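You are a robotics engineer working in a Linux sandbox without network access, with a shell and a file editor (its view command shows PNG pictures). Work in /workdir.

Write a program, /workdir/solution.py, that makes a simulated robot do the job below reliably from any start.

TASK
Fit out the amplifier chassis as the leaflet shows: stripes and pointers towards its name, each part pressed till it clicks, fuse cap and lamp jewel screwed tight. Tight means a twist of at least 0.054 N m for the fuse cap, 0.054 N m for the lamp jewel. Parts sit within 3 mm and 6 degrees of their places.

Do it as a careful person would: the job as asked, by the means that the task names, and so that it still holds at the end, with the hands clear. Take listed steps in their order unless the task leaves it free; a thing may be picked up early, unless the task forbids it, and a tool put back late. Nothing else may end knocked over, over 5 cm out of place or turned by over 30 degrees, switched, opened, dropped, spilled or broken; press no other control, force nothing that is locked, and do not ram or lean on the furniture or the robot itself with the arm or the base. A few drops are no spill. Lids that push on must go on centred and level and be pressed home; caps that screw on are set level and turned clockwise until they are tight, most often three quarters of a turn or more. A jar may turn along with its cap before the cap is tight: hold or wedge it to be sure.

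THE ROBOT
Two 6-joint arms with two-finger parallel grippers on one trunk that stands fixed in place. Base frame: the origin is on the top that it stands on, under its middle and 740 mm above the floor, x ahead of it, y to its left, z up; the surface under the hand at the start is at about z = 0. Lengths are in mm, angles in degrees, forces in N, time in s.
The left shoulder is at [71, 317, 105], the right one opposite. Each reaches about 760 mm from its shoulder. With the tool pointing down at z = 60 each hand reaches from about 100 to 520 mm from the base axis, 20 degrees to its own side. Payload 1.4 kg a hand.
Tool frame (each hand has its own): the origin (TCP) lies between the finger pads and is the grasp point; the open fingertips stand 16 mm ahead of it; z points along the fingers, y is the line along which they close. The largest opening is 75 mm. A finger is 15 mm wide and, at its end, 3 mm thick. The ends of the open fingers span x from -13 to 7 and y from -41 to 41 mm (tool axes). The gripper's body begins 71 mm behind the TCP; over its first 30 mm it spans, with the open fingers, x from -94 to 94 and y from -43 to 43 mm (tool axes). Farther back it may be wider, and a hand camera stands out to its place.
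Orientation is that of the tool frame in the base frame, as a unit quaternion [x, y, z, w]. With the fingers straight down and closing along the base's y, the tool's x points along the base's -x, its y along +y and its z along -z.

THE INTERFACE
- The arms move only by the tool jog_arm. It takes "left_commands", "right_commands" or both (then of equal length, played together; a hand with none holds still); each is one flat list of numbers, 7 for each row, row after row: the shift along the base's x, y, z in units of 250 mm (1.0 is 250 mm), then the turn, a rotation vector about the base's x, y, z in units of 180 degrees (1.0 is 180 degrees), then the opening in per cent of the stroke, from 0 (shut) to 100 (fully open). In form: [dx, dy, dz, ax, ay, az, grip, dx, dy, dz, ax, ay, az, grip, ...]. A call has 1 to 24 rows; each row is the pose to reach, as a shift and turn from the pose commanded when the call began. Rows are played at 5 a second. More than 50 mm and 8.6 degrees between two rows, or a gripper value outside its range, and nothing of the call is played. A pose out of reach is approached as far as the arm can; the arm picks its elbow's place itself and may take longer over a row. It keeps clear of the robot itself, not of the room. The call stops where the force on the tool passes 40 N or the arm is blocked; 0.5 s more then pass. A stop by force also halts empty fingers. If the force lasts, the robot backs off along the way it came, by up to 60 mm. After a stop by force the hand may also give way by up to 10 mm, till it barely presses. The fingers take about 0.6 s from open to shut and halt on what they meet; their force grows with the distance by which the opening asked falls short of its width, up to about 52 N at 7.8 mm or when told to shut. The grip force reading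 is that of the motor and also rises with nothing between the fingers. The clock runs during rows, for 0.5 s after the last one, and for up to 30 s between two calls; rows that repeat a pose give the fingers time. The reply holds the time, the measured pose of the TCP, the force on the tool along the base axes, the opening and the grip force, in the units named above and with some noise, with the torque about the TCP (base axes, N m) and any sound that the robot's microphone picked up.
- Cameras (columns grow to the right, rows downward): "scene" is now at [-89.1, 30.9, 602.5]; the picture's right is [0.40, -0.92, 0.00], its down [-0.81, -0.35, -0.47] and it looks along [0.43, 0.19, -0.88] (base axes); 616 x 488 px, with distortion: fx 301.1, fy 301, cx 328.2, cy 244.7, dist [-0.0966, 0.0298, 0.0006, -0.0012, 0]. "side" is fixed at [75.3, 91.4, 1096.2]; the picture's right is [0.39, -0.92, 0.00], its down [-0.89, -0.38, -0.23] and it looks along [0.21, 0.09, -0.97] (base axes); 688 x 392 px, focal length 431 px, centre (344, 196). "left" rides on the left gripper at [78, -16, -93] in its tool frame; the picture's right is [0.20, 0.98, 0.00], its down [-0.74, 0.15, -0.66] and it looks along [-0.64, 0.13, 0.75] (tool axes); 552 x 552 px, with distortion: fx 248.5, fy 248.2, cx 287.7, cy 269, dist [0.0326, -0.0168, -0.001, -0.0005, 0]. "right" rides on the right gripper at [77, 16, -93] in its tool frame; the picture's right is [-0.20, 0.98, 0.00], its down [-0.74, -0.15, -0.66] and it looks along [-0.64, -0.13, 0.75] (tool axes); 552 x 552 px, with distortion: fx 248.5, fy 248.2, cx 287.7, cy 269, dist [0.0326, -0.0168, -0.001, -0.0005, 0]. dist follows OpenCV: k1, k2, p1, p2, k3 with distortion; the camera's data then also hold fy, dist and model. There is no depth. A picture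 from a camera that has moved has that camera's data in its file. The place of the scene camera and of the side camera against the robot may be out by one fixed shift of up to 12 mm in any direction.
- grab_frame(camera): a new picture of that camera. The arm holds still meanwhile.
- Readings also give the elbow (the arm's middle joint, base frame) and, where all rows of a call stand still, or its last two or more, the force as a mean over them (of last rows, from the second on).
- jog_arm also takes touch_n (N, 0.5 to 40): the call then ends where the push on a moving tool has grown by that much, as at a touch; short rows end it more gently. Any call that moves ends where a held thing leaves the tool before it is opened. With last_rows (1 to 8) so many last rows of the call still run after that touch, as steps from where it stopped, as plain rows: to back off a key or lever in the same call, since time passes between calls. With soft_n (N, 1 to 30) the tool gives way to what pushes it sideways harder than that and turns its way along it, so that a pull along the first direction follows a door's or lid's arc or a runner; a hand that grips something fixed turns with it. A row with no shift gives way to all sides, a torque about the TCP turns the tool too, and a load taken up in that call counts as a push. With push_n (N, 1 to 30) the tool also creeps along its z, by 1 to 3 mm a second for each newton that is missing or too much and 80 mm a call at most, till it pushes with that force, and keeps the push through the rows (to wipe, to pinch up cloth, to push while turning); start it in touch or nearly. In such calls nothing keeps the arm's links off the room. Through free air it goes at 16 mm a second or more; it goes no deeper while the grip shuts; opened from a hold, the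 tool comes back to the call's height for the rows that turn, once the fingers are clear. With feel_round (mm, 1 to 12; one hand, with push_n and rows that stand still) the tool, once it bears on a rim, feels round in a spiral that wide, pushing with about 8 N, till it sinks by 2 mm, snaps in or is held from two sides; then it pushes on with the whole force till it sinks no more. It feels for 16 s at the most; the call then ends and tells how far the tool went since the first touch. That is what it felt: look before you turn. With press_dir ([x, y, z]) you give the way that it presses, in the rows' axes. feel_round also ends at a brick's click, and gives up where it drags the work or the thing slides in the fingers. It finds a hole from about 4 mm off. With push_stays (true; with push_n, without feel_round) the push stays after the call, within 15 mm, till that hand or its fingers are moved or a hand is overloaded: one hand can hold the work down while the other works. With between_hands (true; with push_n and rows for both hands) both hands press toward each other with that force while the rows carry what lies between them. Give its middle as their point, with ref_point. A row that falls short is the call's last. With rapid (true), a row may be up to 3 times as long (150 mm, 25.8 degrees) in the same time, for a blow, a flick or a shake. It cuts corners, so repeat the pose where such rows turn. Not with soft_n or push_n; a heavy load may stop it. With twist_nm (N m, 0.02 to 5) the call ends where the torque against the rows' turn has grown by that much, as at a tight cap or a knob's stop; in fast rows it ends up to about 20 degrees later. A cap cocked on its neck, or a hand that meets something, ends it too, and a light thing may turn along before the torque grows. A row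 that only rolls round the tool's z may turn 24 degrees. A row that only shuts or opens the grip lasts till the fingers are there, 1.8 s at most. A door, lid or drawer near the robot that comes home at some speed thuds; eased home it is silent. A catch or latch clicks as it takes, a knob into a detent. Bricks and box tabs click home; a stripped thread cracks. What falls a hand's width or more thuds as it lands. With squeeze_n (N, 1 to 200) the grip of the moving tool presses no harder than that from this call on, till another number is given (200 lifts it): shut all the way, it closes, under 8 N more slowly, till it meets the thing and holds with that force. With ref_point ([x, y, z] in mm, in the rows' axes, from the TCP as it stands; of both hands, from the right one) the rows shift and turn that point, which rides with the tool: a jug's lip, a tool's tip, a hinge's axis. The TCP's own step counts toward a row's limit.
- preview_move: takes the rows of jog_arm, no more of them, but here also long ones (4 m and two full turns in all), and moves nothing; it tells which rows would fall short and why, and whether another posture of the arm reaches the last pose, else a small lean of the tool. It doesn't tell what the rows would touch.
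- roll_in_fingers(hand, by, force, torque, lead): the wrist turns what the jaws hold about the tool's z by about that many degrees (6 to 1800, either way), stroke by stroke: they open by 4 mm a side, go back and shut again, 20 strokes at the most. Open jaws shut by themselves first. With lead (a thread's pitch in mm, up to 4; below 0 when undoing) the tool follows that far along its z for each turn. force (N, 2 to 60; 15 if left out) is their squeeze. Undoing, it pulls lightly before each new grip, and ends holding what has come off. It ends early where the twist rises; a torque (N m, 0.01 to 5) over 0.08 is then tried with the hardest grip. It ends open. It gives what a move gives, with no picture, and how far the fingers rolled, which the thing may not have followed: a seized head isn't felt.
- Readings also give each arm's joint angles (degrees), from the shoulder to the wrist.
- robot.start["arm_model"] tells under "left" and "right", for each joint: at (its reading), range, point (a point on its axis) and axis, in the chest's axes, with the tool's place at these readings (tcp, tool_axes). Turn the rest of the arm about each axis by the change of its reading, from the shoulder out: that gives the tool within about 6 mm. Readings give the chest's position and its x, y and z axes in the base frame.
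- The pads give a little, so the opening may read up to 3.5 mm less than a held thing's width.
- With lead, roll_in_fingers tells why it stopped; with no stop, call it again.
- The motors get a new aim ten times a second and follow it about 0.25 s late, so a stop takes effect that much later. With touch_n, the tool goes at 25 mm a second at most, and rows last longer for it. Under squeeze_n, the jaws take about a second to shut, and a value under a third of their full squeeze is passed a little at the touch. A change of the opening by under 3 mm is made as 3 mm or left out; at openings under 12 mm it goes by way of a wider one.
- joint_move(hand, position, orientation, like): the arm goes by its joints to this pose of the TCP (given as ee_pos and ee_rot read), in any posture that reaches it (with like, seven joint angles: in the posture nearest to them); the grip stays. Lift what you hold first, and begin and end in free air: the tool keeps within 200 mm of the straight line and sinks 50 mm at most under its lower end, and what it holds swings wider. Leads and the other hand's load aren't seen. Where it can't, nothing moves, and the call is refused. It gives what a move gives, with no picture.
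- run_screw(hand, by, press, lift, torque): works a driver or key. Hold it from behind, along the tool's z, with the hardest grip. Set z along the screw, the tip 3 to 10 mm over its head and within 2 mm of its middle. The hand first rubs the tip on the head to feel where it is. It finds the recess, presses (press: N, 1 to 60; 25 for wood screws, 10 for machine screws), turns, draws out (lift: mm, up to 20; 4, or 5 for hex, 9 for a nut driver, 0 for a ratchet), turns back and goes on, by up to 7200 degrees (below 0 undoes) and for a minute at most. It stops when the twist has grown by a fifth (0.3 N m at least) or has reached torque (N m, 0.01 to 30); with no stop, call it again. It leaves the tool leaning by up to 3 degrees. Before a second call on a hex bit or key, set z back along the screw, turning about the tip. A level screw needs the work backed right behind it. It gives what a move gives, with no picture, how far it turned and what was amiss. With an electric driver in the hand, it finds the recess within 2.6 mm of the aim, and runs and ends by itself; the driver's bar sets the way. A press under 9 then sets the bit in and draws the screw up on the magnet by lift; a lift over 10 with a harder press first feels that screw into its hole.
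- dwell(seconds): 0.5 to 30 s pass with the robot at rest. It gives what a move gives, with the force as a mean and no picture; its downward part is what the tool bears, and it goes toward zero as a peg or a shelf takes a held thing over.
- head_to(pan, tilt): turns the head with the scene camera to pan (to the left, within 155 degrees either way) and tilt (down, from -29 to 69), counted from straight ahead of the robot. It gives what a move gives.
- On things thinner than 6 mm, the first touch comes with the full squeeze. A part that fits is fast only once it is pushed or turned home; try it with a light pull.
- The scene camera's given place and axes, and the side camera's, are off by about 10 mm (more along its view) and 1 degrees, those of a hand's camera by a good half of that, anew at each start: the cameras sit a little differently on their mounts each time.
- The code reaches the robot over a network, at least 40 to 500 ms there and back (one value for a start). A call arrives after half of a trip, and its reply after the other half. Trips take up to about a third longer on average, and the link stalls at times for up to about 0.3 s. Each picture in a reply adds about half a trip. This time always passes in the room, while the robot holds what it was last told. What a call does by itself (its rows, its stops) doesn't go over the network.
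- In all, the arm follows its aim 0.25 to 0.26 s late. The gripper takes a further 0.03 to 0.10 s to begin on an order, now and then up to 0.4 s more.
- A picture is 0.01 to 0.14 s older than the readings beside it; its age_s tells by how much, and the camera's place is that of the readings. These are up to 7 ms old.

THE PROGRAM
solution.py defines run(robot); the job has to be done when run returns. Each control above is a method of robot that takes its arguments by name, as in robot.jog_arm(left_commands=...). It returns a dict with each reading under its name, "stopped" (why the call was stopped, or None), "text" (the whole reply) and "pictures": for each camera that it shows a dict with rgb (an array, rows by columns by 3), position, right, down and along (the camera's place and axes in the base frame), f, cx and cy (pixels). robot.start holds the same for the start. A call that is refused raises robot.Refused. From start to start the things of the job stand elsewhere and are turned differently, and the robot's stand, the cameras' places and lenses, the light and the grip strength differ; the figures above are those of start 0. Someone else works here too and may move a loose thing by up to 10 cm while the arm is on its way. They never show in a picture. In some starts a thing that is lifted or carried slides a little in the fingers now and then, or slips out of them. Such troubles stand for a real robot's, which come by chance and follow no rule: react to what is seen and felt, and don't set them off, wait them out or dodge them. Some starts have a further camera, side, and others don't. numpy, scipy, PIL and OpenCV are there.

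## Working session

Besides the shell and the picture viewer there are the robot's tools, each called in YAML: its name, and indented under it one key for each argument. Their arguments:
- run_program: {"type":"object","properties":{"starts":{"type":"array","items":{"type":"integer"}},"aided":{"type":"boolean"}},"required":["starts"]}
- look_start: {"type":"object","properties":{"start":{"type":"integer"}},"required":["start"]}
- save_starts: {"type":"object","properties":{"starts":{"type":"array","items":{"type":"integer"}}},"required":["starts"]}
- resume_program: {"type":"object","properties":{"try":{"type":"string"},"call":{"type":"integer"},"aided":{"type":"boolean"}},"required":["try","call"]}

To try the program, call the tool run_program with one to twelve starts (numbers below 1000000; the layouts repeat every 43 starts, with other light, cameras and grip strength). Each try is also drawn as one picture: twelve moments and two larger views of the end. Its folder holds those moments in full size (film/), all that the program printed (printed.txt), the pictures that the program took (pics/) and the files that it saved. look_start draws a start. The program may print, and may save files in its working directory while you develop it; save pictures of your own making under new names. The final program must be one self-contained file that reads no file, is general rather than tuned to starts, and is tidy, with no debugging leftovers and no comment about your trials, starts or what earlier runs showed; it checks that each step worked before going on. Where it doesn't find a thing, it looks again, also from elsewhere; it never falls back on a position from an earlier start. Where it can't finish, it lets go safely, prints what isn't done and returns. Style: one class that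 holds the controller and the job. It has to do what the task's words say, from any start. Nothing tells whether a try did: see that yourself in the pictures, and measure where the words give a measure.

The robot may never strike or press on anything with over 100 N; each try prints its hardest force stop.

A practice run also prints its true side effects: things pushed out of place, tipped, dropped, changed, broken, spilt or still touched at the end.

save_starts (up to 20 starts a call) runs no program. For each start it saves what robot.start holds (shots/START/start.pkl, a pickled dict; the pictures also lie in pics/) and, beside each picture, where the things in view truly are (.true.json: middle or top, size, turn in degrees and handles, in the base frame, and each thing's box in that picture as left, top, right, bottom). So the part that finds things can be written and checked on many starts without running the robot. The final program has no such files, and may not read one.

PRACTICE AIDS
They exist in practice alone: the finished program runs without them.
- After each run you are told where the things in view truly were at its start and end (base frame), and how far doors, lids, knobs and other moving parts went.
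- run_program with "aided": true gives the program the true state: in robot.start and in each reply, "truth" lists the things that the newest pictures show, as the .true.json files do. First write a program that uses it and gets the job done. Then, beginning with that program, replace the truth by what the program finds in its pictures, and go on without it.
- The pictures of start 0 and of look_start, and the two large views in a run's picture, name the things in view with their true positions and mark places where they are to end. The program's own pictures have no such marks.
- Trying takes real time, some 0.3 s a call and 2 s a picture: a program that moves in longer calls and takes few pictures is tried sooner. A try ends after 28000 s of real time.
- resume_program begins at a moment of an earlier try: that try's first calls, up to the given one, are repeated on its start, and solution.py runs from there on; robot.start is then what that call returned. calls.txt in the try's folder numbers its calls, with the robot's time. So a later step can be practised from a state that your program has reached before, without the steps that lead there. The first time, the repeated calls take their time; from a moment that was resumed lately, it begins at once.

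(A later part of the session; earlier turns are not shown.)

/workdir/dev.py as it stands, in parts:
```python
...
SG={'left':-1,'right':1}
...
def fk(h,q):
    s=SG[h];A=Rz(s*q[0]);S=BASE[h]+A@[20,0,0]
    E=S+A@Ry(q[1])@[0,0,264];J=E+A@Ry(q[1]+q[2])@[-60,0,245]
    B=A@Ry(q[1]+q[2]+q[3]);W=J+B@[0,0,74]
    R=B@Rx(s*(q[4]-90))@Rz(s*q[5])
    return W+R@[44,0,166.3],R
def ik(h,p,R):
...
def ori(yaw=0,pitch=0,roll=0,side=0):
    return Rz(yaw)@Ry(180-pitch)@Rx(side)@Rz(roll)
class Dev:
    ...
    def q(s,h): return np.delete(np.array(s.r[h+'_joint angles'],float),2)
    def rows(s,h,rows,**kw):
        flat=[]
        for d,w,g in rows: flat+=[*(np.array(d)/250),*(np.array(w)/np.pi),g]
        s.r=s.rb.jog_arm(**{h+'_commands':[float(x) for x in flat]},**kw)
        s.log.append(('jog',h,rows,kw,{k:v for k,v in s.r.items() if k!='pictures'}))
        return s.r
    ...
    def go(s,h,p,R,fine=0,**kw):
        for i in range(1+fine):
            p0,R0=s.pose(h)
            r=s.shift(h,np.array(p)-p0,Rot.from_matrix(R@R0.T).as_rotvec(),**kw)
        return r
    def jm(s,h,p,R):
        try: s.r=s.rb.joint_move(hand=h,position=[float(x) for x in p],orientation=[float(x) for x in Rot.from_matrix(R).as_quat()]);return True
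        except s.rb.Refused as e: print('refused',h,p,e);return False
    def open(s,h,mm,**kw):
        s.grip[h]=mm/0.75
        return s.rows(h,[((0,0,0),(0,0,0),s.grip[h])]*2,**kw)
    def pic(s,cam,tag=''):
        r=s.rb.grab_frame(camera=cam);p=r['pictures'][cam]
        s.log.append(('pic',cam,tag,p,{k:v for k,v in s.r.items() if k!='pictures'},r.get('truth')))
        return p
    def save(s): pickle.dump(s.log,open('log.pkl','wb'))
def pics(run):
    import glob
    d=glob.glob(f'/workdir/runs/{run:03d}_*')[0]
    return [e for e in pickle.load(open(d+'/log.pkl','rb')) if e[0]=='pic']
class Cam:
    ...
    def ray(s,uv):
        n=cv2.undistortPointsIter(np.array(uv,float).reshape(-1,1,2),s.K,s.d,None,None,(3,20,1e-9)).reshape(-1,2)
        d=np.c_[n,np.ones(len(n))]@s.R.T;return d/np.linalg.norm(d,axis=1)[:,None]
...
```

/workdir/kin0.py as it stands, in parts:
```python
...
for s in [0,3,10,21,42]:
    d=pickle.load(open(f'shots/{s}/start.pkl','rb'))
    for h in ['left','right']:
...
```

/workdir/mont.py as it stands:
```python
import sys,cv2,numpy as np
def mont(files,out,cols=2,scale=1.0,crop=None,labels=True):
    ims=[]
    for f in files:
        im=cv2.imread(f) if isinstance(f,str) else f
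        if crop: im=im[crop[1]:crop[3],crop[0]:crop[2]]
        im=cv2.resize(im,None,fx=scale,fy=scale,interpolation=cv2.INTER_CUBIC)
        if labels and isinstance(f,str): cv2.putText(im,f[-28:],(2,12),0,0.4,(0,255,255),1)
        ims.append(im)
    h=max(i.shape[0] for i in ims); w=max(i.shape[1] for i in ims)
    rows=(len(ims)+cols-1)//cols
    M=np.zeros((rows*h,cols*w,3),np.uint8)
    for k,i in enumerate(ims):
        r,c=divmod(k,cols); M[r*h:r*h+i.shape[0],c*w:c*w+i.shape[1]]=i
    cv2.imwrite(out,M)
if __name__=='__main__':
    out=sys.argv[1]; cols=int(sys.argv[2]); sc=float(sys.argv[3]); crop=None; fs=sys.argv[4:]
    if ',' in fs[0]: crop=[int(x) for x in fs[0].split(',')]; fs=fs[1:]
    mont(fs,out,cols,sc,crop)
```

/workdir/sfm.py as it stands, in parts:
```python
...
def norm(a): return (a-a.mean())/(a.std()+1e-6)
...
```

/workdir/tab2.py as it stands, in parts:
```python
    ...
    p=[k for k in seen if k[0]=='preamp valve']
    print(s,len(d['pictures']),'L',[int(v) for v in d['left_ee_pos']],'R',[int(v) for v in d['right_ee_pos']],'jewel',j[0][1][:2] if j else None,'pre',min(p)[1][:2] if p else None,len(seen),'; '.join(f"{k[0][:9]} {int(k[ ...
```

View /workdir/v/a.png

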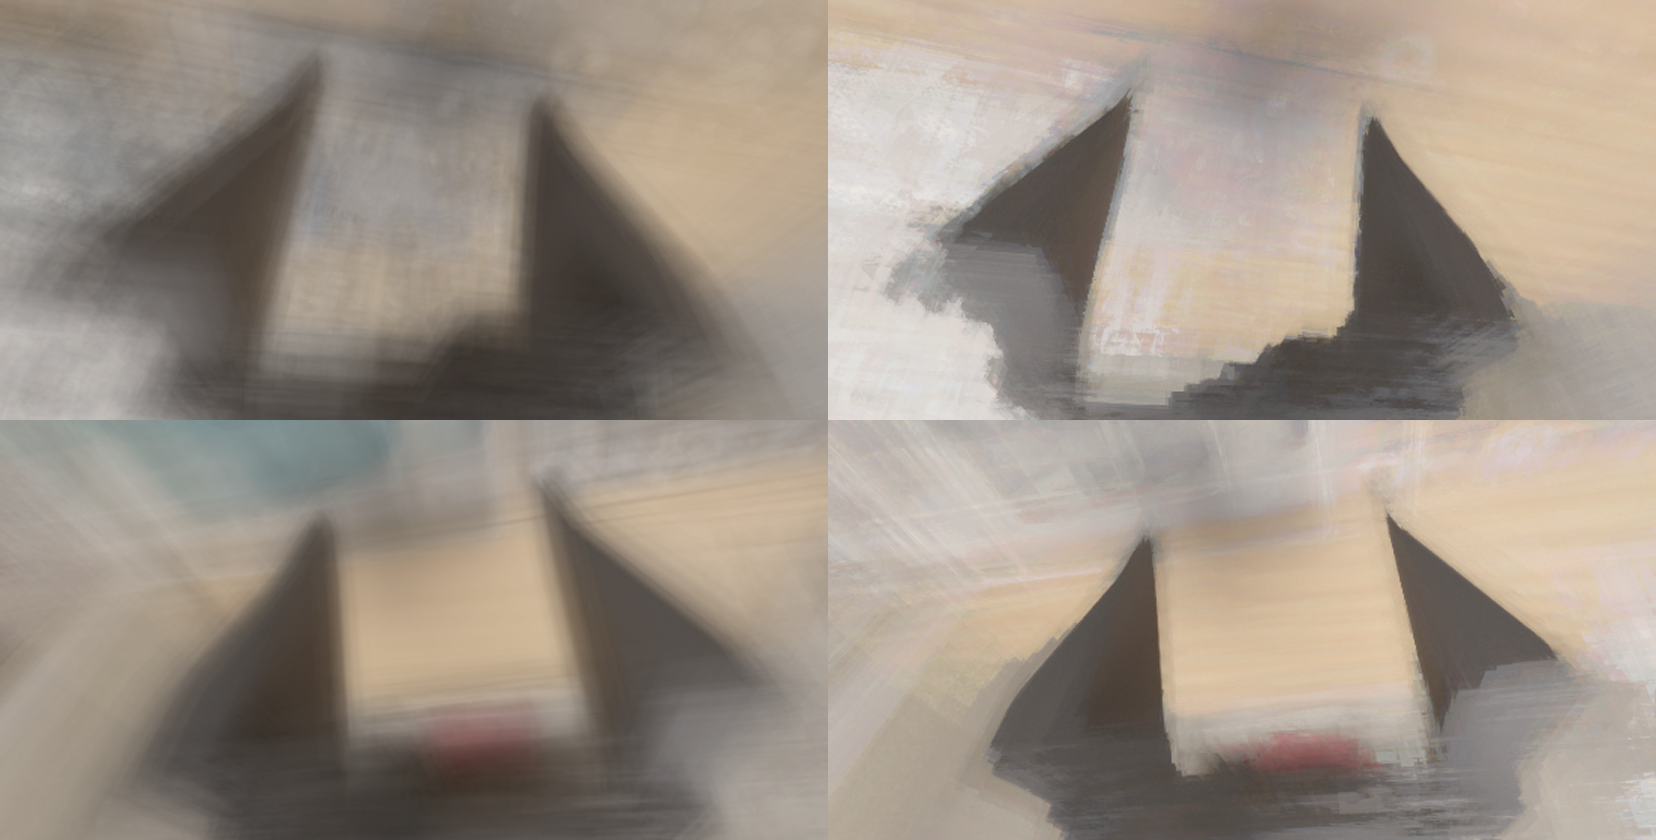

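```bash
cd /workdir; cat > solution.py <<'E'
import sys; sys.path.insert(0,'/workdir')
from dev import *
def run(robot):
    d=Dev(robot); rng=np.random.default_rng(0)
    d.go('left',[200,520,150],ori(20,10)); d.go('left',[200,150,150],ori(-40,0)); d.go('left',[150,130,110],ori(-110,0))
    d.go('right',[350,-250,150],ori(0,10)); d.go('right',[150,-160,110],ori(110,0))
    for h in SG:
        for mm in (75,55,35,15,0):
            d.open(h,mm);d.pic(h,f'open{mm}');print(h,d.r[h+'_opening'])
        d.open(h,40)
    d.go('right',[200,-160,150],ori(60,20));d.go('left',[260,60,170],ori(0,0,0,-10))
    d.go('right',[260,-60,190],ori(90,55));d.pic('right','side')
    d.go('left',[260,60,170],ori(-90,10));d.pic('right','side')
    d.go('right',[260,-200,150],ori(20,10))
    d.open('left',75)
    # dither test
    h='left';d.go(h,[320,220,130],ori(-10,10));d.jm(h,[320,220,130],ori(-10,10))
    cp,cR=np.array([320,220,130.]),ori(-10,10)
    def play(poses):
        nonlocal cp,cR
        d.rows(h,[(p-cp,Rot.from_matrix(R@cR.T).as_rotvec(),100) for p,R in poses]);cp,cR=poses[-1]
    for name,amps in [('none',[0,0]),('wait',[0]*12),('d1',[.6,.6,-.5,-.5,.4,.4,-.3,-.3,.2,.2,-.1,-.1,0]),('d2',[.9,-.8,.7,-.6,.5,-.4,.3,-.2,.1,0]),('d3',list(np.repeat([.8,-.65,.55,-.45,.38,-.31,.25,-.19,.13,-.07],2))+[0])]:
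        E=[];EQ=[]
        for i in range(6):
            p=np.array([320,220,130.])+rng.uniform(-12,12,3);R=ori(-10+rng.uniform(-3,3),10+rng.uniform(-3,3));q=ik(h,p,R)
            play([(p,R)]+[fk(h,q+a*np.array([1,1,-1,1,1,1])) for a in amps])
            E.append(np.array(d.r[h+'_ee_pos'])-p);EQ.append(d.q(h)-q)
            if name in('none','d3'): d.pic(h,name)
        print(name,'mean',np.mean(E,0),'std',np.std(E,0),'q',np.mean(EQ,0),np.std(EQ,0))
    print('still',np.array([robot.dwell(seconds=0.5)['left_ee_pos'] for i in range(5)]).ravel())
    d.save()
E
```

```text
(no output)
```

run_program:
  starts: [0]
  aided: true

```text
start 0: the program ran to its end; ended at 148 s after 84 calls; force stops 0; side effects: none; picture: runs/007_start0/film.png
truly, at the start (base frame, mm): filter capacitor middle [340.0, 590.0, 44.0], turned -87.0 degrees; filter capacitor middle [340.0, 430.0, 44.0], turned -80.0 degrees; rectifier valve middle [417.0, 590.0, 56.0], turned -83.0 degrees; power valve middle [417.0, 510.0, 51.0], turned -97.0 degrees; power valve middle [417.0, 430.0, 51.0], turned -95.0 degrees; preamp valve middle [263.0, 590.0, 38.0], turned -81.0 degrees; preamp valve middle [263.0, 510.0, 38.0], turned -102.0 degrees; preamp valve middle [263.0, 430.0, 38.0], turned -82.0 degrees; valve shield middle [417.0, -30.0, 37.0], turned -83.0 degrees; valve shield middle [417.0, -110.0, 37.0], turned -91.0 degrees; valve shield middle [417.0, -190.0, 37.0], turned -95.0 degrees; control knob middle [340.0, -30.0, 15.0], turned -95.0 degrees; control knob middle [340.0, -110.0, 15.0], turned -96.0 degrees; control knob middle [340.0, -190.0, 15.0], turned -91.0 degrees; fuse cap middle [263.0, -110.0, 18.0], turned -90.0 degrees; lamp jewel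 middle [263.0, -190.0, 15.0], turned -90.0 degrees
truly, at the end (base frame, mm): glass fuse middle [263.0, -30.0, 21.0], turned -90.0 degrees; filter capacitor middle [340.0, 590.0, 44.0], turned -87.0 degrees; filter capacitor middle [340.0, 430.0, 44.0], turned -80.0 degrees; rectifier valve middle [417.0, 590.0, 56.0], turned -83.0 degrees; power valve middle [417.0, 510.0, 51.0], turned -97.0 degrees; power valve middle [417.0, 430.0, 51.0], turned -95.0 degrees; preamp valve middle [263.0, 510.0, 38.0], turned -102.0 degrees; preamp valve middle [263.0, 430.0, 38.0], turned -82.0 degrees; valve shield middle [417.0, -30.0, 37.0], turned -83.0 degrees; valve shield middle [417.0, -110.0, 37.0], turned -91.0 degrees; valve shield middle [417.0, -190.0, 37.0], turned -95.0 degrees; control knob middle [340.0, -30.0, 15.0], turned -95.0 degrees; control knob middle [340.0, -110.0, 15.0], turned -96.0 degrees; control knob middle [340.0, -190.0, 15.0], turned -91.0 degrees; fuse cap middle [263.0, -110.0, 18.0], turned -90.0 degrees; lamp jewel middle [263.0, -190.0, 15.0], turned -90.0 degrees
left 74.9
left 55.1
left 35.0
left 14.9
left 0.0
right 74.9
right 55.1
right 35.0
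right 14.9
right 0.0
none mean [-0.16 -0.32 -0.55] std [1.02 0.98 0.85] q [ 0.07  0.01  0.12 -0.08  0.05  0.15] [0.23 0.34 0.52 0.34 0.2  0.27]
wait mean [ 0.11  0.91 -0.91] std [1.07 0.47 1.49] q [-0.09 -0.02  0.23 -0.2   0.07 -0.09] [0.09 0.3  0.37 0.32 0.08 0.3 ]
d1 mean [-0.14  0.53 -0.57] std [0.28 0.28 0.18] q [-0.08 -0.    0.15 -0.04  0.01 -0.05] [0.08 0.08 0.11 0.08 0.1  0.08]
d2 mean [-0.46  0.17 -0.07] std [0.36 0.39 0.32] q [ 0.02 -0.11  0.16 -0.02  0.06 -0.02] [0.09 0.06 0.11 0.15 0.11 0.11]
d3 mean [-0.22  0.22 -0.26] std [0.52 0.37 0.37] q [-0.01 -0.04  0.13 -0.04  0.05 -0.01] [0.1  0.14 0.21 0.18 0.18 0.15]
still [329.5 209.2 137.3 329.4 209.2 137.3 329.4 209.2 137.3 329.4 209.2 137.2 329.4 209.3 137.2]
```

```bash
cd /workdir; python3 - <<'E'
from dev import *
from mont import mont
P=pics(7)
g=lambda i:(255*(P[i][3]['rgb'][:,:,::-1]/255.)**0.55).astype(np.uint8)
def grid(im,x0,y0,s):
    im=cv2.resize(im,None,fx=s,fy=s,interpolation=cv2.INTER_CUBIC)
    for x in range((x0//50+1)*50,x0+im.shape[1]//s,50):
        u=int((x-x0+.5)*s);cv2.line(im,(u,0),(u,8),(0,0,255),1);cv2.putText(im,str(x),(u-12,20),0,0.4,(0,0,255),1)
    for y in range((y0//50+1)*50,y0+im.shape[0]//s,50):
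        v=int((y-y0+.5)*s);cv2.line(im,(0,v),(8,v),(0,0,255),1);cv2.putText(im,str(y),(10,v+4),0,0.4,(0,0,255),1)
    return im
mont([grid(g(i)[210:490,20:520],20,210,3) for i in (0,3)],'v/a.png',1,1)
mont([cv2.rotate(g(i),cv2.ROTATE_180) for i in (10,11)],'v/b.png',2,1.3)
E
```

```text
(no output)
```

View /workdir/v/a.png

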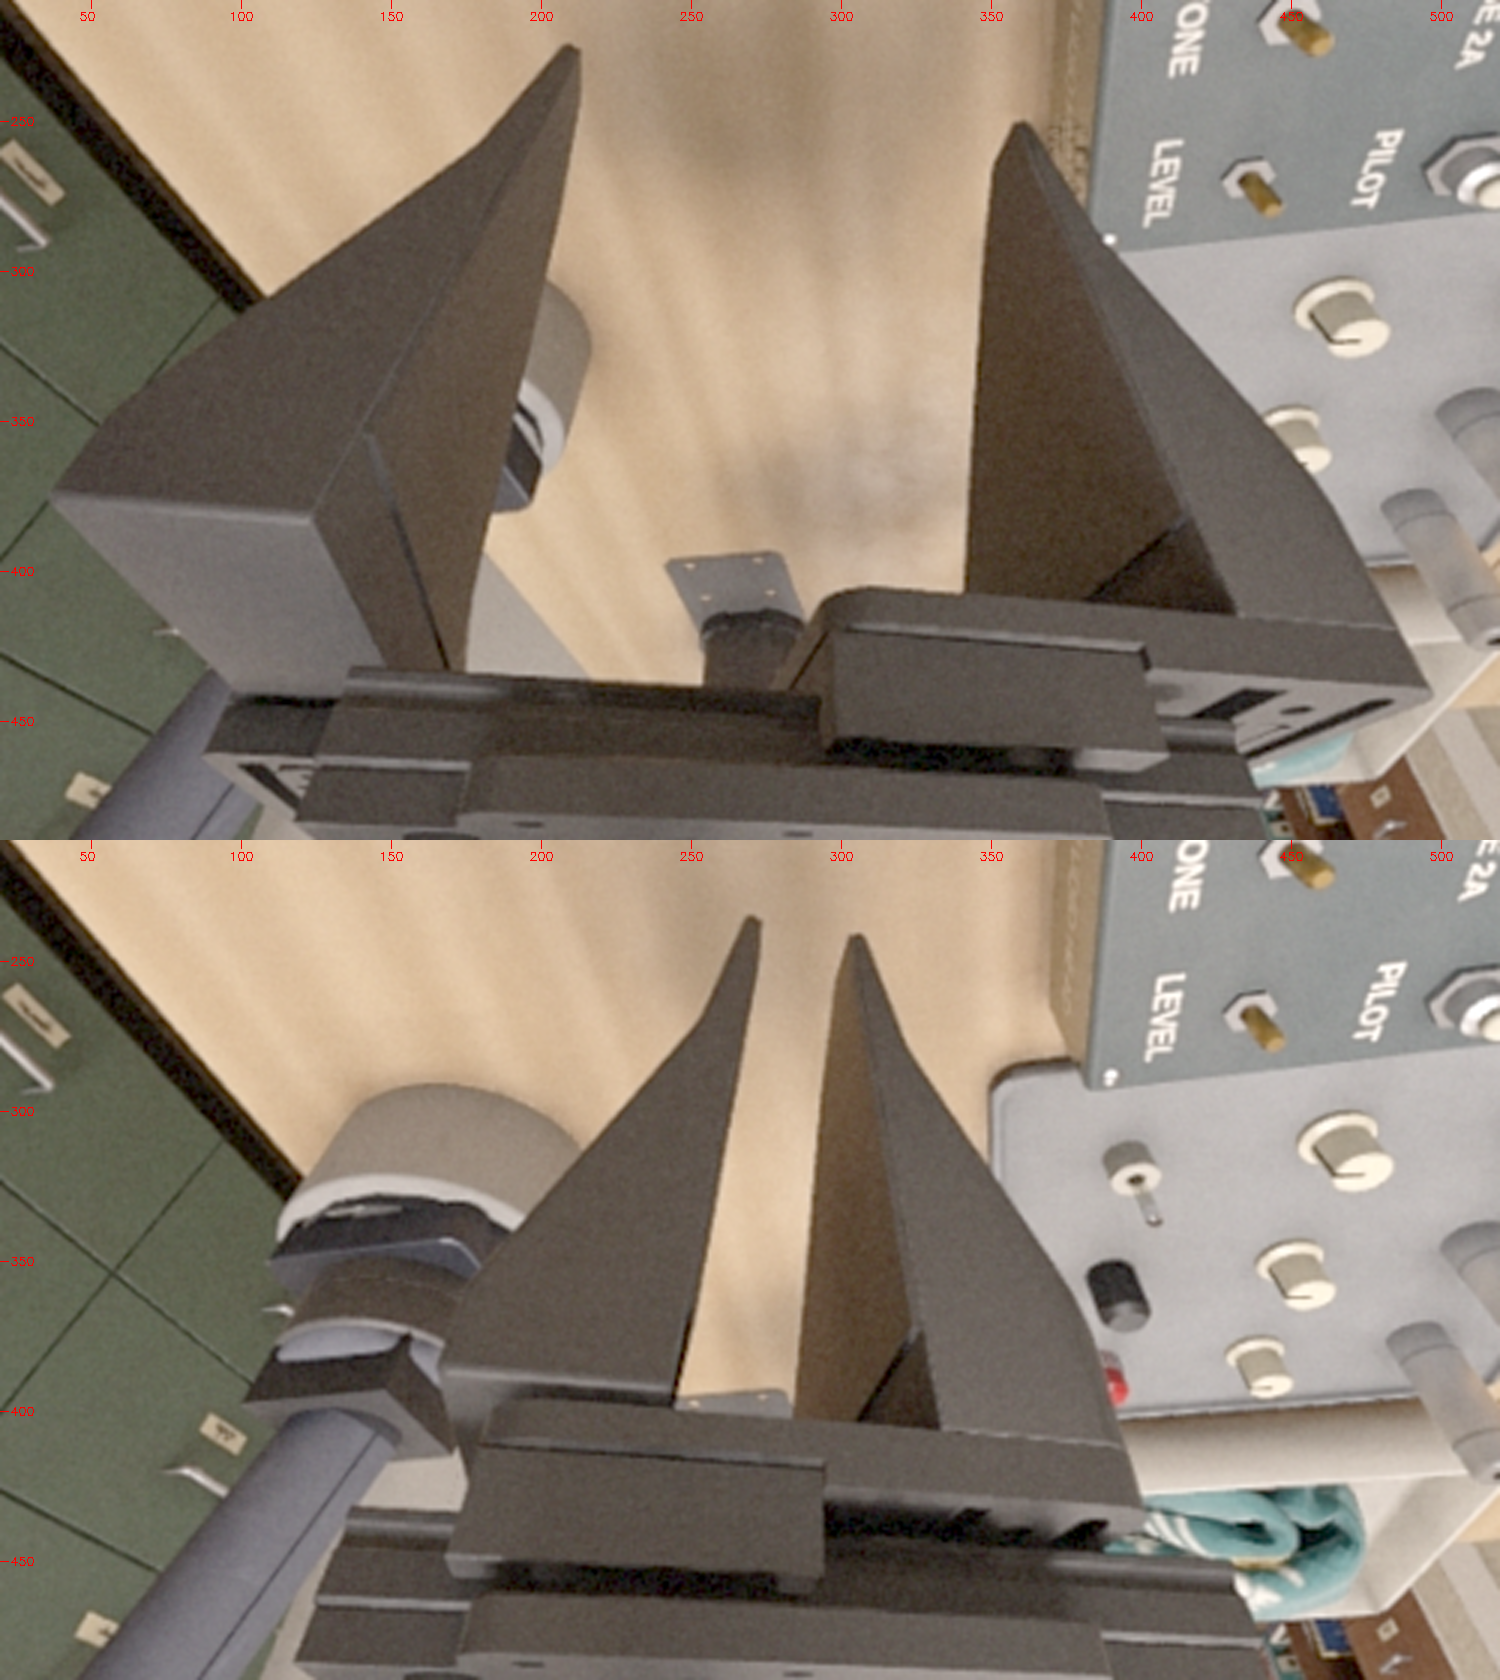

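View /workdir/v/b.png

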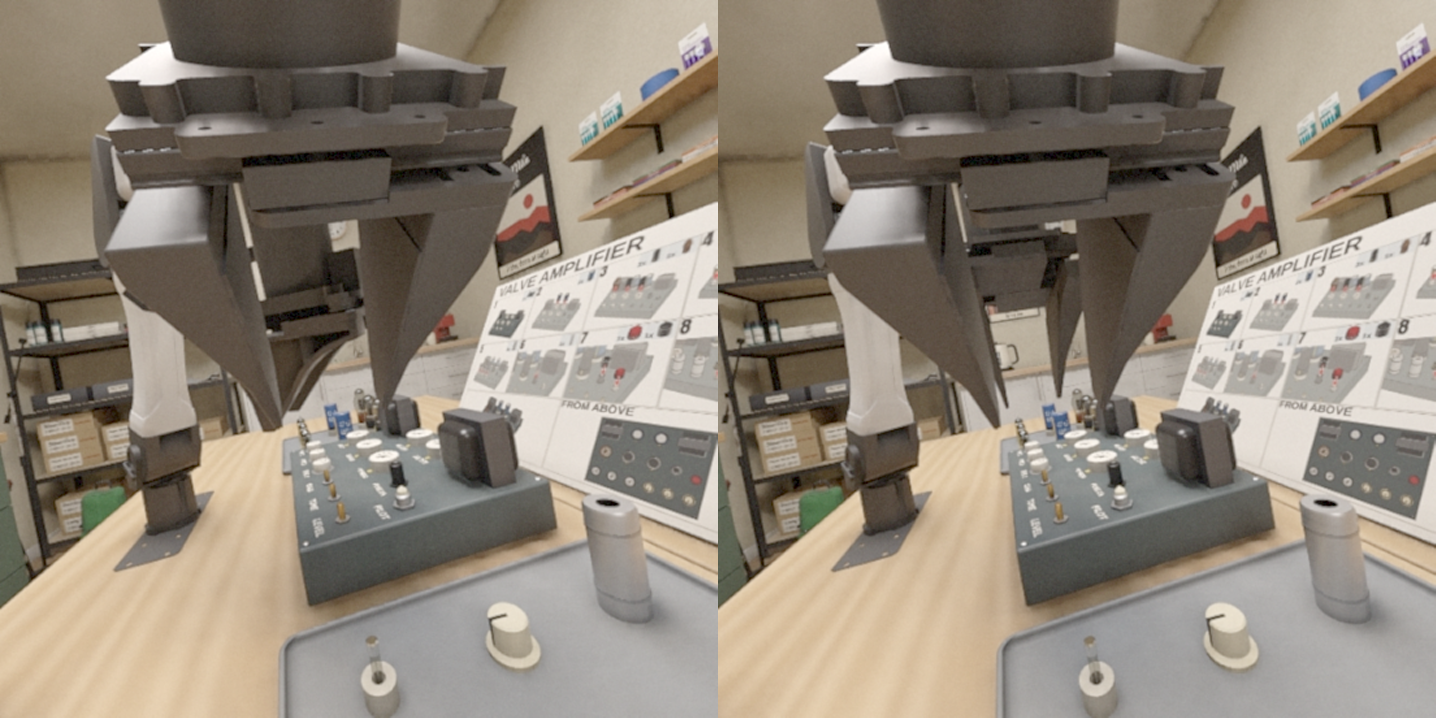

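```bash
cd /workdir; cat >> dev.py <<'E'
HE={'left':(np.array([78.1,-16.2,-93.4]),Rot.from_euler('xyz',[-41.08,0,78.3],degrees=True).as_matrix()),'right':(np.array([77.6,16.1,-93.8]),Rot.from_euler('xyz',[-41.08,0,101.7],degrees=True).as_matrix())}
def tri(os,ds):
    A=sum(np.eye(3)-np.outer(d,d) for d in ds);b=sum((np.eye(3)-np.outer(d,d))@o for o,d in zip(os,ds));X=np.linalg.solve(A,b)
    return X,max(np.linalg.norm(np.cross(X-o,d)) for o,d in zip(os,ds))
E
python3 - <<'E'
from dev import *
P=pics(7)
for h in SG:
    o=[]
    for e in P:
        if e[1]==h:
            r=e[4];R=fk(h,np.delete(r[h+'_joint angles'],2))[1];p=e[3]
            C=np.array([p['right'],p['down'],p['along']]).T
            o.append([*R.T@(p['position']-r[h+'_ee_pos']),*Rot.from_matrix(R.T@C).as_euler('xyz',degrees=True)])
    print(h,np.median(o,0),np.std(o,0))
c=Cam(P[0][3],Rot.from_rotvec(np.radians([0.08,-0.47,-0.45])).as_matrix()@HE['left'][1],HE['left'][0]+[-0.9,0.6,0])
U=lambda p:(np.array(p)+.5)/3-.5+[20,210]
for n,s,a,b in [('tip o',-1,(568,44),(750,75)),('tip i',-1,(581,52),(762,81)),('kink',-1,(482,143),(700,180)),('kink2',-1,(105,415),(455,470)),('blk o',-1,(50,497),(440,528)),('blk i',-1,(312,518),(675,548)),
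  ('tip o',1,(1030,124),(863,96)),('tip i',1,(1014,123),(850,95)),('far kink',1,(995,172),(836,145)),('kink',1,(1110,245),(908,208)),('kink2',1,(1335,515),(1078,475)),('base o',1,(1398,632),(1120,607)),('base i',1,(1237,614),(943,590)),('base o2',1,(1433,690),(1143,665)),('notch',1,(1185,520),(917,493))]:
    X,e=tri([c.t-[0,s*37.45,0],c.t-[0,s*7.45,0]],[c.ray(U(a))[0],c.ray(U(b))[0]]);print(n,s,X,round(e,2))
for n,s,a in [('far',1,(995,172)),('far',1,(980,300)),('far',1,(965,590)),('near',1,(1025,135)),('near',1,(1100,300)),('far',-1,(579,95)),('far',-1,(540,300)),('far',-1,(490,530)),('far',-1,(467,660)),('near',-1,(370,420)),('near',-1,(500,190))]:
    d=c.ray(U(a))[0];print(n,s,c.t+d*(s*37.45-c.t[1])/d[1])
E
```

```text
left [ 78.23 -16.35 -93.35 -41.04   0.02  78.35] [0.66 0.39 0.13 0.05 0.03 0.03]
right [ 77.57  16.27 -93.88 -41.06  -0.   101.72] [0.08 0.18 0.26 0.03 0.02 0.03]
tip o -1 [ 5.93 -2.54 12.66] 0.18
tip i -1 [ 5.26 -0.36 12.28] 0.31
kink -1 [  4.5   -8.01 -13.36] 0.15
kink2 -1 [  5.16 -25.95 -58.24] 0.85
blk o -1 [  5.77 -25.2  -64.81] 0.13
blk i -1 [  7.25  -4.94 -65.29] 0.03
tip o 1 [ 7.8   1.78 10.31] 0.16
tip i 1 [ 6.01  0.06 12.5 ] 0.12
far kink 1 [-3.45 -0.2   9.97] 0.0
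kink 1 [ 10.62   5.57 -19.74] 0.33
kink2 1 [  9.43  20.61 -55.66] 0.49
base o 1 [  7.68  22.35 -66.95] 0.02
base i 1 [  7.27   5.03 -66.61] 0.15
base o2 1 [  7.67  22.96 -71.76] 0.1
notch 1 [  6.41   3.91 -57.27] 0.14
far 1 [-3.76 37.45 10.35]
far 1 [-19.66  37.45  -7.02]
far 1 [-45.56  37.45 -46.36]
near 1 [ 7.97 37.45  6.8 ]
near 1 [ 11.1   37.45 -31.47]
far -1 [ -1.79 -37.45   9.46]
far -1 [-24.27 -37.45 -16.36]
far -1 [-43.28 -37.45 -44.63]
far -1 [-57.17 -37.45 -57.52]
near -1 [ 18.51 -37.45 -62.25]
near -1 [ 13.73 -37.45 -30.7 ]
```

```bash
cd /workdir; mkdir -p src; cat > src/a_head.py <<'E'
"""Fits out the valve amplifier chassis as the leaflet shows."""
from types import SimpleNamespace

import cv2
import numpy as np
from PIL import Image, ImageDraw, ImageFont
from scipy.optimize import least_squares
from scipy.spatial.transform import Rotation

HANDS = {"left": -1, "right": 1}

E
cat > src/c_math.py <<'E'

# ---------------------------------------------------------------- poses


def shift(x, y, z):
    """Pose (4 x 4) that only shifts; the arguments may be arrays."""
    offset = np.stack(np.broadcast_arrays(x, y, z), -1)
    pose = np.tile(np.eye(4), offset.shape[:-1] + (1, 1))
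    pose[..., :3, 3] = offset
    return pose


def turn(axis, degrees):
    """Pose that only turns about the axis "x", "y" or "z"."""
    angle = np.radians(degrees)
    i, j = {"x": (1, 2), "y": (2, 0), "z": (0, 1)}[axis]
    pose = np.tile(np.eye(4), np.shape(angle) + (1, 1))
    pose[..., i, i] = pose[..., j, j] = np.cos(angle)
    pose[..., j, i] = np.sin(angle)
    pose[..., i, j] = -np.sin(angle)
    return pose


def to_pose(step):
    """Pose from a shift (mm) and a rotation vector (degrees)."""
    step = np.array(step, float)
    pose = shift(*step[..., :3].T)
    pose[..., :3, :3] = Rotation.from_rotvec(step[..., 3:], degrees=True).as_matrix()
    return pose


def to_step(pose):
    return np.concatenate([pose[..., :3, 3], Rotation.from_matrix(pose[..., :3, :3]).as_rotvec(degrees=True)], -1)


def inverse(pose):
    return np.linalg.inv(pose)


def carry(pose, points):
    """Points (n x 3) carried by one pose or by an array of poses."""
    return np.asarray(points, float) @ np.swapaxes(pose[..., :3, :3], -1, -2) + pose[..., None, :3, 3]


def unit(vector):
    return vector / np.maximum(np.linalg.norm(vector, axis=-1, keepdims=True), 1e-9)


def wrapped(degrees):
    return (degrees + 180) % 360 - 180


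def heading(vector):
    return np.degrees(np.arctan2(vector[..., 1], vector[..., 0]))


# ---------------------------------------------------------------- pictures


def project(view, points):
    """Pixels at which a view shows points of the base frame."""
    local = (np.asarray(points, float) - view.pose[:3, 3]) @ view.pose[:3, :3]
    x, y = np.moveaxis(np.clip(local[..., :2] / np.maximum(local[..., 2:], 1e-3), -1.7, 1.7), -1, 0)
    k1, k2, p1, p2, k3 = view.dist
    r2 = x * x + y * y
    gain = 1 + r2 * (k1 + r2 * (k2 + r2 * k3))
    bent = [x * gain + 2 * p1 * x * y + p2 * (r2 + 2 * x * x), y * gain + p1 * (r2 + 2 * y * y) + 2 * p2 * x * y]
    return np.stack(bent, -1) * view.focal + view.centre


def sample(image, pixels):
    """Values of an image at an array of pixels; zero outside of it."""
    flat = np.asarray(pixels, np.float32).reshape(-1, 2)
    padded = np.zeros((len(flat) // 1024 + 1, 1024, 2), np.float32)
    padded.reshape(-1, 2)[:len(flat)] = flat
    values = cv2.remap(image, padded, None, cv2.INTER_LINEAR)
    return values.reshape(-1, *image.shape[2:])[:len(flat)].reshape(pixels.shape[:-1] + image.shape[2:])


def pixel_slopes(view, frame, points):
    """How the pixels of points move (n x 2 x 6) as their frame takes a small step."""
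    nudged = frame @ to_pose(np.eye(6) * 0.01)
    return np.moveaxis(project(view, carry(nudged, points)) - project(view, carry(frame, points)), 0, -1) / 0.01


def level_grid(centre, half_x, half_y, pitch):
    """Level grid of points, laid out as seen from the front: rows run towards -x, columns towards -y."""
    x, y = (np.arange(round(h / pitch), -round(h / pitch) - 1, -1) * pitch for h in (half_x, half_y))
    return np.stack(np.broadcast_arrays(x[:, None], y[None, :], 0.0), -1) + centre


def peak_offset(before, at, after):
    """Where a parabola through three values peaks, in steps from the middle one."""
    return np.clip((after - before) / np.maximum(2 * (2 * at - before - after), 1e-9), -0.5, 0.5)


def search(score, spread, rounds=5, samples=1500):
    """Cross-entropy search round zero for the step with the highest score."""
    rng = np.random.default_rng(0)
    steps = rng.normal(size=(samples, len(spread))) * spread
    steps[0] = 0
    for _ in range(rounds):
        elite = steps[np.argsort(-score(steps))[:samples // 40]]
        steps = elite[rng.integers(len(elite), size=samples) * rng.integers(2, size=samples)]
        steps = steps + rng.normal(size=(samples, len(elite))) @ (elite - elite.mean(0)) * 0.7 / np.sqrt(len(elite))
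        steps[:len(elite)] = elite
    return steps[np.argmax(score(steps))]


def mark_picture(name, width, height):
    """What a name or a socket of the chassis looks like from above, and the mask of what counts."""
    fine = MARK_PITCH / 8
    grid = level_grid(0, height / 2 + 1.5, width / 2 + 1, MARK_PITCH)
    rows, columns = grid.shape[:2]
    canvas = np.zeros((rows * 8, columns * 8), np.float32)
    mask = np.ones((rows, columns), np.float32)
    if name in PIN_RINGS:
        radius, hole, angles = PIN_RINGS[name]
        for angle in np.radians(angles):
            spot = np.array(canvas.shape[::-1]) / 2 - 0.5 - radius / fine * np.array([np.sin(angle), np.cos(angle)])
            cv2.circle(canvas, np.round(spot * 16).astype(int), round(hole / fine * 16), -1, -1, shift=4)
        mask *= np.abs(np.linalg.norm(grid, axis=-1) - radius - 0.5) < 2.8
    else:
        sheet = Image.new("L", (700, 140))
        ImageDraw.Draw(sheet).text((20, 10), name, 255, ImageFont.load_default(90), stroke_width=4)
        size = (2 * round(width / fine / 2), 2 * round(height / fine / 2))
        top, left = (canvas.shape[0] - size[1]) // 2, (canvas.shape[1] - size[0]) // 2
        canvas[top:top + size[1], left:left + size[0]] = np.array(sheet.crop(sheet.getbbox()).resize(size)) / 255
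    return cv2.GaussianBlur(cv2.resize(canvas, (columns, rows), interpolation=cv2.INTER_AREA), (0, 0), 1.0), mask


def edge_candidates(view, pixels, normals, signs, reach):
    """The four clearest edges along each normal: their offsets (px) and weights.

    A sign of 1 asks for an edge that is brighter along the normal, -1 for a darker one, 0 for either."""
    steps = np.arange(-reach - 0.5, reach + 0.6, 0.5)
    spots = pixels[:, None] + normals[:, None] * steps[:, None]
    along = normals[:, None, ::-1] * [1, -1]
    gx, gy = (sum(sample(g, spots + k * along) for k in (-1, 0, 1)) / 3 for g in view.gradients)
    across = gx * normals[:, None, :1] + gy * normals[:, None, 1:]
    strength = np.linalg.norm(across, axis=-1)
    aligned = strength ** 2 / ((gx ** 2 + gy ** 2).sum(-1) + 1e-6)
    weight = aligned ** 3 * strength ** 2 / (strength ** 2 + 4.0 ** 2) * (across.sum(-1) * signs[:, None] >= 0)
    before, at, after = strength[:, :-2], strength[:, 1:-1], strength[:, 2:]
    weight = weight[:, 1:-1] * (at > before) * (at >= after)
    offset = steps[1:-1] + 0.5 * peak_offset(before, at, after)
    best = np.argsort(-weight, axis=1)[:, :4]
    return np.take_along_axis(offset, best, 1), np.take_along_axis(weight, best, 1)


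def fit_outline(outlines, spread, reaches=(12, 5, 2.5), mean=None):
    """Fits the step of a rigid thing's frame that lays its outline on the edges of one or more views.

    outlines(step) gives (view, frame, points, tangents, signs) for each view. Returns the step,
    the information that the edges give on it and the share of the outline that lies on an edge."""
    spread = np.maximum(spread, 1e-3)
    mean = np.zeros(6) if mean is None else mean
    step, information, support = np.zeros(6), np.zeros((6, 6)), 0.0
    for reach in reaches:
        found = []
        for view, frame, points, tangents, signs in outlines(step):
            if len(points):
                pixels = project(view, carry(frame, points))
                normals = unit(project(view, carry(frame, points + 0.1 * tangents)) - pixels)[:, ::-1] * [1, -1]
                slopes = np.einsum("ni,nij->nj", normals, pixel_slopes(view, frame, points))
                found.append((slopes, *edge_candidates(view, pixels, normals, signs, reach)))
        if not found:
            return step, np.zeros((6, 6)), 0.0
        slopes, offsets, weights = (np.concatenate(column) for column in zip(*found))
        move = np.zeros(6)
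        if reach > 3:
            lags = np.arange(-reach - 3, reach + 3.1, 0.25)
            table = (weights[..., None] * np.exp(-0.5 * ((lags - offsets[..., None]) / (0.4 + reach / 12)) ** 2)).max(1)

            def score(moves):
                index = np.clip(np.round((moves @ slopes.T - lags[0]) * 4).astype(int), 0, len(lags) - 1)
                prior = (((step + moves - mean) / spread) ** 2).sum(1)
                return table[np.arange(len(table)), index].sum(1) - 0.004 * len(table) * prior

            pixel_gain = np.sqrt((slopes ** 2).mean(0)) + 1e-9
            move = search(score, np.minimum(spread, 0.6 * reach / pixel_gain))
        for sigma in (1.0, 0.8, 0.6, 0.5, 0.5):
            gaps = offsets - (slopes @ move)[:, None]
            pull = weights * np.exp(-0.5 * (gaps / sigma) ** 2)
            support = pull.max(1).mean()
            pull = pull / (pull.sum(1, keepdims=True) + 0.15)
            information = slopes.T * pull.sum(1) @ slopes
            move = move + np.linalg.solve(information + np.diag(spread ** -2.0),
                                          slopes.T @ (pull * gaps).sum(1) - (step + move - mean) / spread ** 2)
        step = to_step(to_pose(step) @ to_pose(move))
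    return step, information, support

E
cat > marks.py <<'E'
from dev import *
import types
from scipy.optimize import least_squares
ns={'MARK_PITCH':0.5,'PIN_RINGS':{'octal':(8.73,1.3,22.5+45*np.arange(8)),'noval':(5.95,1.0,36*np.arange(-4,5))}}
exec(open('src/a_head.py').read()+open('src/c_math.py').read(),ns);globals().update({k:v for k,v in ns.items() if k[0]!='_'})
P=pics(6);poses,F,T,SZ,names,O=pickle.load(open('sfm.pkl','rb'));FM=pickle.load(open('fm.pkl','rb'))
s=0.983;c0=np.array([342.1,203.75,45]);F=(F-c0)*s
wh=[(30.7,6.6),(30.7,6.6),(23.6,6.3),(31.2,6.2),(31.2,6.2),(31,5.6),(25.6,6.4),(25.8,6.5),(25.4,6.5),(25,6.4),(21.2,6.2),(23.8,6.4),(29,6.6)]+[(22,21)]*5+[(17,16)]*3
names=names[:13]+['octal']*5+['noval']*3
TM=[mark_picture(n,*a) for n,a in zip(names,wh)]
V={}
for i,(R,t) in poses.items():
    p=P[i][3];T4=np.eye(4);T4[:3,:3]=R;T4[:3,3]=(t-c0)*s
    fr=(1-FM['left']).astype(np.float32)
    V[i]=SimpleNamespace(pose=T4,dist=p['dist'],focal=np.array([p['f'],p['fy']]),centre=np.array([p['cx'],p['cy']]),grey=p['rgb'].astype(np.float32).mean(2),free=fr)
def obs(v):
    o=[]
    for k,(w,h) in enumerate(wh):
        if sample(v.free,project(v,level_grid(F[k],h/2+2,w/2+2,2))).min()<0.99: continue
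        im=sample(v.grey,project(v,level_grid(F[k],h/2+1.5,w/2+1,0.5)*0+F[k])) # size probe
        g=level_grid(F[k],(TM[k][0].shape[0]//2+5)*.5,(TM[k][0].shape[1]//2+5)*.5,0.5)
        S=cv2.matchTemplate(sample(v.grey,project(v,g)),TM[k][0],cv2.TM_CCOEFF_NORMED,mask=TM[k][1])
        r,c=np.unravel_index(S.argmax(),S.shape)
        if 0<r<10 and 0<c<10 and S[r,c]>0.6:
            d=np.array([5-r-peak_offset(*S[r-1:r+2,c]),5-c-peak_offset(*S[r,c-1:c+2]),0])*.5
            o.append((k,project(v,F[k]+d),S[r,c]))
    return o
for it in range(2):
    O={i:obs(v) for i,v in V.items()};use=list(V);P0={i:V[i].pose.copy() for i in use}
    def f(x):
        F[:]=x[:F.size].reshape(-1,3);F[:13,2]=0;r=[]
        for n,i in enumerate(use):
            V[i].pose=P0[i]@to_pose(x[F.size+6*n:][:6]);r.append((project(V[i],F[[k for k,*_ in O[i]]])-np.array([u for _,u,_ in O[i]])).ravel())
        r.append(10*(F[13:,:2]-[(72,31),(72,-31),(0,108),(0,40),(0,-28),(-70,122),(-70,70),(-70,18)]).ravel()*.1)
        return np.concatenate(r)
    sol=least_squares(f,np.r_[F.ravel(),np.zeros(6*len(use))],loss='soft_l1',f_scale=0.3,x_scale='jac',max_nfev=12);f(sol.x)
    print('rms',np.sqrt(np.mean(sol.fun**2)),len(sol.fun))
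for k,(n,x) in enumerate(zip(names,F)):
    sc=[c for i in use for a,_,c in O[i] if a==k];e=np.array([project(V[i],F[k])-u for i in use for a,u,c in O[i] if a==k]);print(n,x,len(sc),np.min(sc).round(2),np.median(sc).round(2),e.std(0))
pickle.dump({i:V[i].pose for i in use},open('poses6.pkl','wb'))
E
time python3 marks.py
```

```text
rms 0.1712517376588081 656
rms 0.055068186076507535 658
FILTER [43.36 31.32  0.  ] 21 0.66 0.89 [0.04 0.03]
FILTER [ 43.37 -30.65   0.  ] 13 0.86 0.92 [0.04 0.04]
RECT [-28.59 107.66   0.  ] 18 0.87 0.91 [0.04 0.03]
POWER [-28.49  40.1    0.  ] 20 0.85 0.92 [0.03 0.03]
POWER [-28.5  -27.86   0.  ] 17 0.85 0.92 [0.05 0.02]
FUSE 2A [-24.51 -82.97   0.  ] 17 0.93 0.95 [0.05 0.03]
PILOT [ -36.57 -128.16    0.  ] 11 0.9 0.96 [0.05 0.03]
PRE 1 [-90.69 122.81   0.  ] 11 0.62 0.91 [0.03 0.04]
PRE 2 [-90.52  70.09   0.  ] 16 0.62 0.94 [0.04 0.05]
PRE 3 [-90.56  17.96   0.  ] 16 0.89 0.92 [0.03 0.04]
GAIN [-90.57 -31.64   0.  ] 17 0.88 0.92 [0.03 0.03]
TONE [-90.5 -77.4   0. ] 12 0.9 0.95 [0.03 0.03]
LEVEL [ -90.52 -123.85    0.  ] 7 0.89 0.96 [0.05 0.03]
octal [72.45 31.01 13.86] 20 0.66 0.85 [0.06 0.04]
octal [ 72.33 -31.03  13.97] 15 0.8 0.86 [0.03 0.03]
octal [  0.32 108.09  13.96] 9 0.84 0.92 [0.06 0.03]
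octal [ 0.32 40.04 14.  ] 22 0.76 0.91 [0.04 0.03]
octal [  0.28 -27.94  14.03] 15 0.82 0.92 [0.04 0.02]
noval [-69.65 122.03  11.05] 12 0.94 0.98 [0.03 0.02]
noval [-69.61  70.06  11.05] 15 0.95 0.98 [0.02 0.02]
noval [-69.6   18.08  10.96] 17 0.96 0.98 [0.03 0.03]
real	0m5.477s
user	0m6.822s
sys	0m0.176s
```

```bash
cd /workdir; cat > fing.py <<'E'
from dev import *
from mont import mont
from scipy.optimize import least_squares
ns={};exec(open('src/a_head.py').read()+open('src/c_math.py').read(),ns);globals().update({k:v for k,v in ns.items() if k[0]!='_'})
P=pics(7)
def mk(p,h):
    T=np.eye(4);T[:3,:3]=HE[h][1];T[:3,3]=HE[h][0];im=cv2.GaussianBlur(p['rgb'].astype(np.float32),(0,0),0.7)
    return SimpleNamespace(pose=T,dist=p['dist'],focal=np.array([p['f'],p['fy']]),centre=np.array([p['cx'],p['cy']]),rgb=p['rgb'],h=h,gradients=[cv2.Sobel(im,-1,1-k,k,scale=1/8) for k in (0,1)])
# polylines, left hand; y outward from the pad.  side: -1 finger on the camera's side
L={'Ao':(-1,[(5.9,2.5,16),(4.5,8,-10),(5.2,26,-54.7)],1),'Bo':(1,[(7.8,1.9,16),(10.6,5.8,-16),(9.4,20.6,-52),(7.7,22.3,-63)],1),
   'Ai':(-1,[(5.5,0,16),(-3,0,13.5),(-20,0,-4),(-45,0,-42)],-1),'Bi':(1,[(5.5,0,16),(-3.5,0,13.5),(-20,0,-4),(-45,0,-42)],-1),
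   'At':(-1,[(5.5,0,16),(5.9,2.5,16)],1)}
del L['At']
keys=list(L);X={k:np.array(L[k][1],float) for k in keys}
def line(k,h,op,X):
    side=L[k][0]*-SG[h];V=X[k]*[1,side,1]+[0,side*op/2,0];pts=[];tan=[]
    for a,b,a0,b0 in zip(V,V[1:],L[k][1],L[k][1][1:]):
        n=int(np.linalg.norm(np.subtract(b0,a0))/1.5);f=((np.arange(n)+.5)/n)[:,None];pts.append(a+(b-a)*f);tan.append(np.tile(unit(b-a),(n,1)))
    return np.concatenate(pts),np.concatenate(tan)*side*L[k][2]
D=[(mk(P[i][3],P[i][1]),P[i][4][P[i][1]+'_opening'],P[i][1]) for i in (0,1,2,3,5,6,7,8)]
M={h:np.zeros(6) for h in SG}
def outl(v,op,h,step,X):
    a=[line(k,h,op,X) for k in keys if not(k=='Ai' and op<50)];pts=np.concatenate([x[0] for x in a]);return (v,to_pose(M[h])@to_pose(step),pts,np.concatenate([x[1] for x in a]),np.ones(len(pts)))
for h in SG:
    st,inf,sup=fit_outline(lambda s:[outl(v,op,h,s,X) for v,op,hh in D if hh==h],np.array([4,4,4,.3,.3,.3]),(20,8,3));M[h]=st;print(h,st,sup)
for it in range(4):
    OB=[]
    for v,op,h in D:
        _,fr,pts,tan,sg=outl(v,op,h,np.zeros(6),X);px=project(v,carry(fr,pts));n=unit(project(v,carry(fr,pts+.1*tan))-px)[:,::-1]*[1,-1]
        off,w=edge_candidates(v,px,n,sg,4 if it<2 else 2);OB.append((px+n*off[:,:1],n,w[:,0]))
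    def f(x):
        o=12;r=[]
        for k in keys: X[k]=x[o:o+X[k].size].reshape(-1,3);o+=X[k].size;r.append(((X[k]-L[k][1])*([.1,30,.3] if k[1]=='i' else [.1,.1,.3])).ravel())
        M['left']=x[:6];M['right']=x[6:12]
        for (v,op,h),(e,n,w) in zip(D,OB):
            _,fr,pts,_,_=outl(v,op,h,np.zeros(6),X);r.append(((project(v,carry(fr,pts))-e)*n).sum(1)*w)
        r.append(30*np.array([M['left'][0]-0.9,M['left'][4]-0.47,X['Ao'][0,2]-16,X['Bo'][0,2]-16,X['Ai'][0,2]-16,X['Bi'][0,2]-16,(X['Ai'][0,0]-X['Bi'][0,0])*.1]));r.append((X['Ai']-X['Bi']).ravel()*2)
        return np.concatenate(r)
    s=least_squares(f,np.concatenate([M['left'],M['right']]+[X[k].ravel() for k in keys]),loss='cauchy',f_scale=.5);f(s.x);print(np.median(np.abs(s.fun)),M)
for k in keys: print(k,X[k].round(1).tolist())
ims=[]
for v,op,h in [D[0],D[3],D[4],D[6]]:
    _,fr,pts,_,_=outl(v,op,h,np.zeros(6),X);im=cv2.resize(v.rgb[200:430,30:530,::-1],None,fx=2,fy=2)
    for u in project(v,carry(fr,pts)): cv2.circle(im,np.round(((u-[30,200]+.5)*2-.5)).astype(int),1,(0,0,255),-1)
    ims.append(im)
mont(ims,'v/a.png',2,0.85)
for h in SG:
    o=[]
    for s in range(0,43):
        v=mk(pickle.load(open(f'shots/{s}/start.pkl','rb'))['pictures'][h],h);M[h]=np.zeros(6)
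        st,inf,sup=fit_outline(lambda s:[outl(v,74.9,h,s,X)],np.array([4,4,4,.6,.6,.6]),(24,8,3));o.append([*st,sup])
    o=np.array(o);print(h,o.mean(0),o.std(0),np.sort(o[:,-1])[:6],np.abs(o).max(0))
E
time python3 fing.py
```

```text
left [ 1.41 -1.37 -2.38  0.26 -0.16  0.57] 0.5738336935568374
right [ 2.03  5.85  2.33  0.01 -0.16 -1.08] 0.5292634871161552
0.09026481079228757 {'left': array([ 0.9 , -1.19, -0.76,  0.58,  0.47,  0.28]), 'right': array([ 1.37,  5.62,  3.93, -0.44,  0.29, -1.03])}
0.07875561646145596 {'left': array([ 0.9 , -1.19, -0.3 ,  0.52,  0.47,  0.25]), 'right': array([ 1.37,  5.63,  4.39, -0.38,  0.29, -1.  ])}
0.07509513450729208 {'left': array([ 0.9 , -1.17, -1.45,  0.52,  0.47,  0.28]), 'right': array([ 1.37,  5.61,  3.25, -0.38,  0.29, -1.02])}
0.07804871409802835 {'left': array([ 0.9 , -1.22,  0.1 ,  0.49,  0.47,  0.19]), 'right': array([ 1.37,  5.66,  4.79, -0.36,  0.29, -0.94])}
Ao [[6.5, 2.5, 16.0], [6.8, 8.0, -14.2], [6.7, 25.4, -54.7]]
Bo [[7.6, 1.9, 16.0], [8.0, 7.0, -15.1], [8.1, 22.1, -51.9], [6.8, 23.4, -63.0]]
Ai [[21.3, 0.0, 16.0], [-3.4, 0.0, 12.6], [-16.4, 0.0, -2.4], [-52.2, 2.5, -41.7]]
Bi [[21.3, 0.0, 16.0], [-3.4, 0.0, 12.6], [-16.5, 0.0, -2.4], [-52.2, 2.4, -41.7]]
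left [ 1.1  -0.69  1.07  0.41  0.05  0.39  0.81] [4.68 3.65 5.71 0.28 0.29 0.27 0.05] [0.67 0.68 0.7  0.72 0.73 0.74] [11.54  8.09 15.06  1.15  0.64  1.17  0.9 ]
right [ 0.3  -0.38  0.6  -0.21  0.1  -0.21  0.88] [4.05 3.71 5.12 0.27 0.33 0.3  0.02] [0.82 0.84 0.84 0.85 0.86 0.86] [12.42 10.73 12.93  0.76  1.04  0.86  0.9 ]
real	0m11.811s
user	0m21.367s
sys	0m0.327s
```

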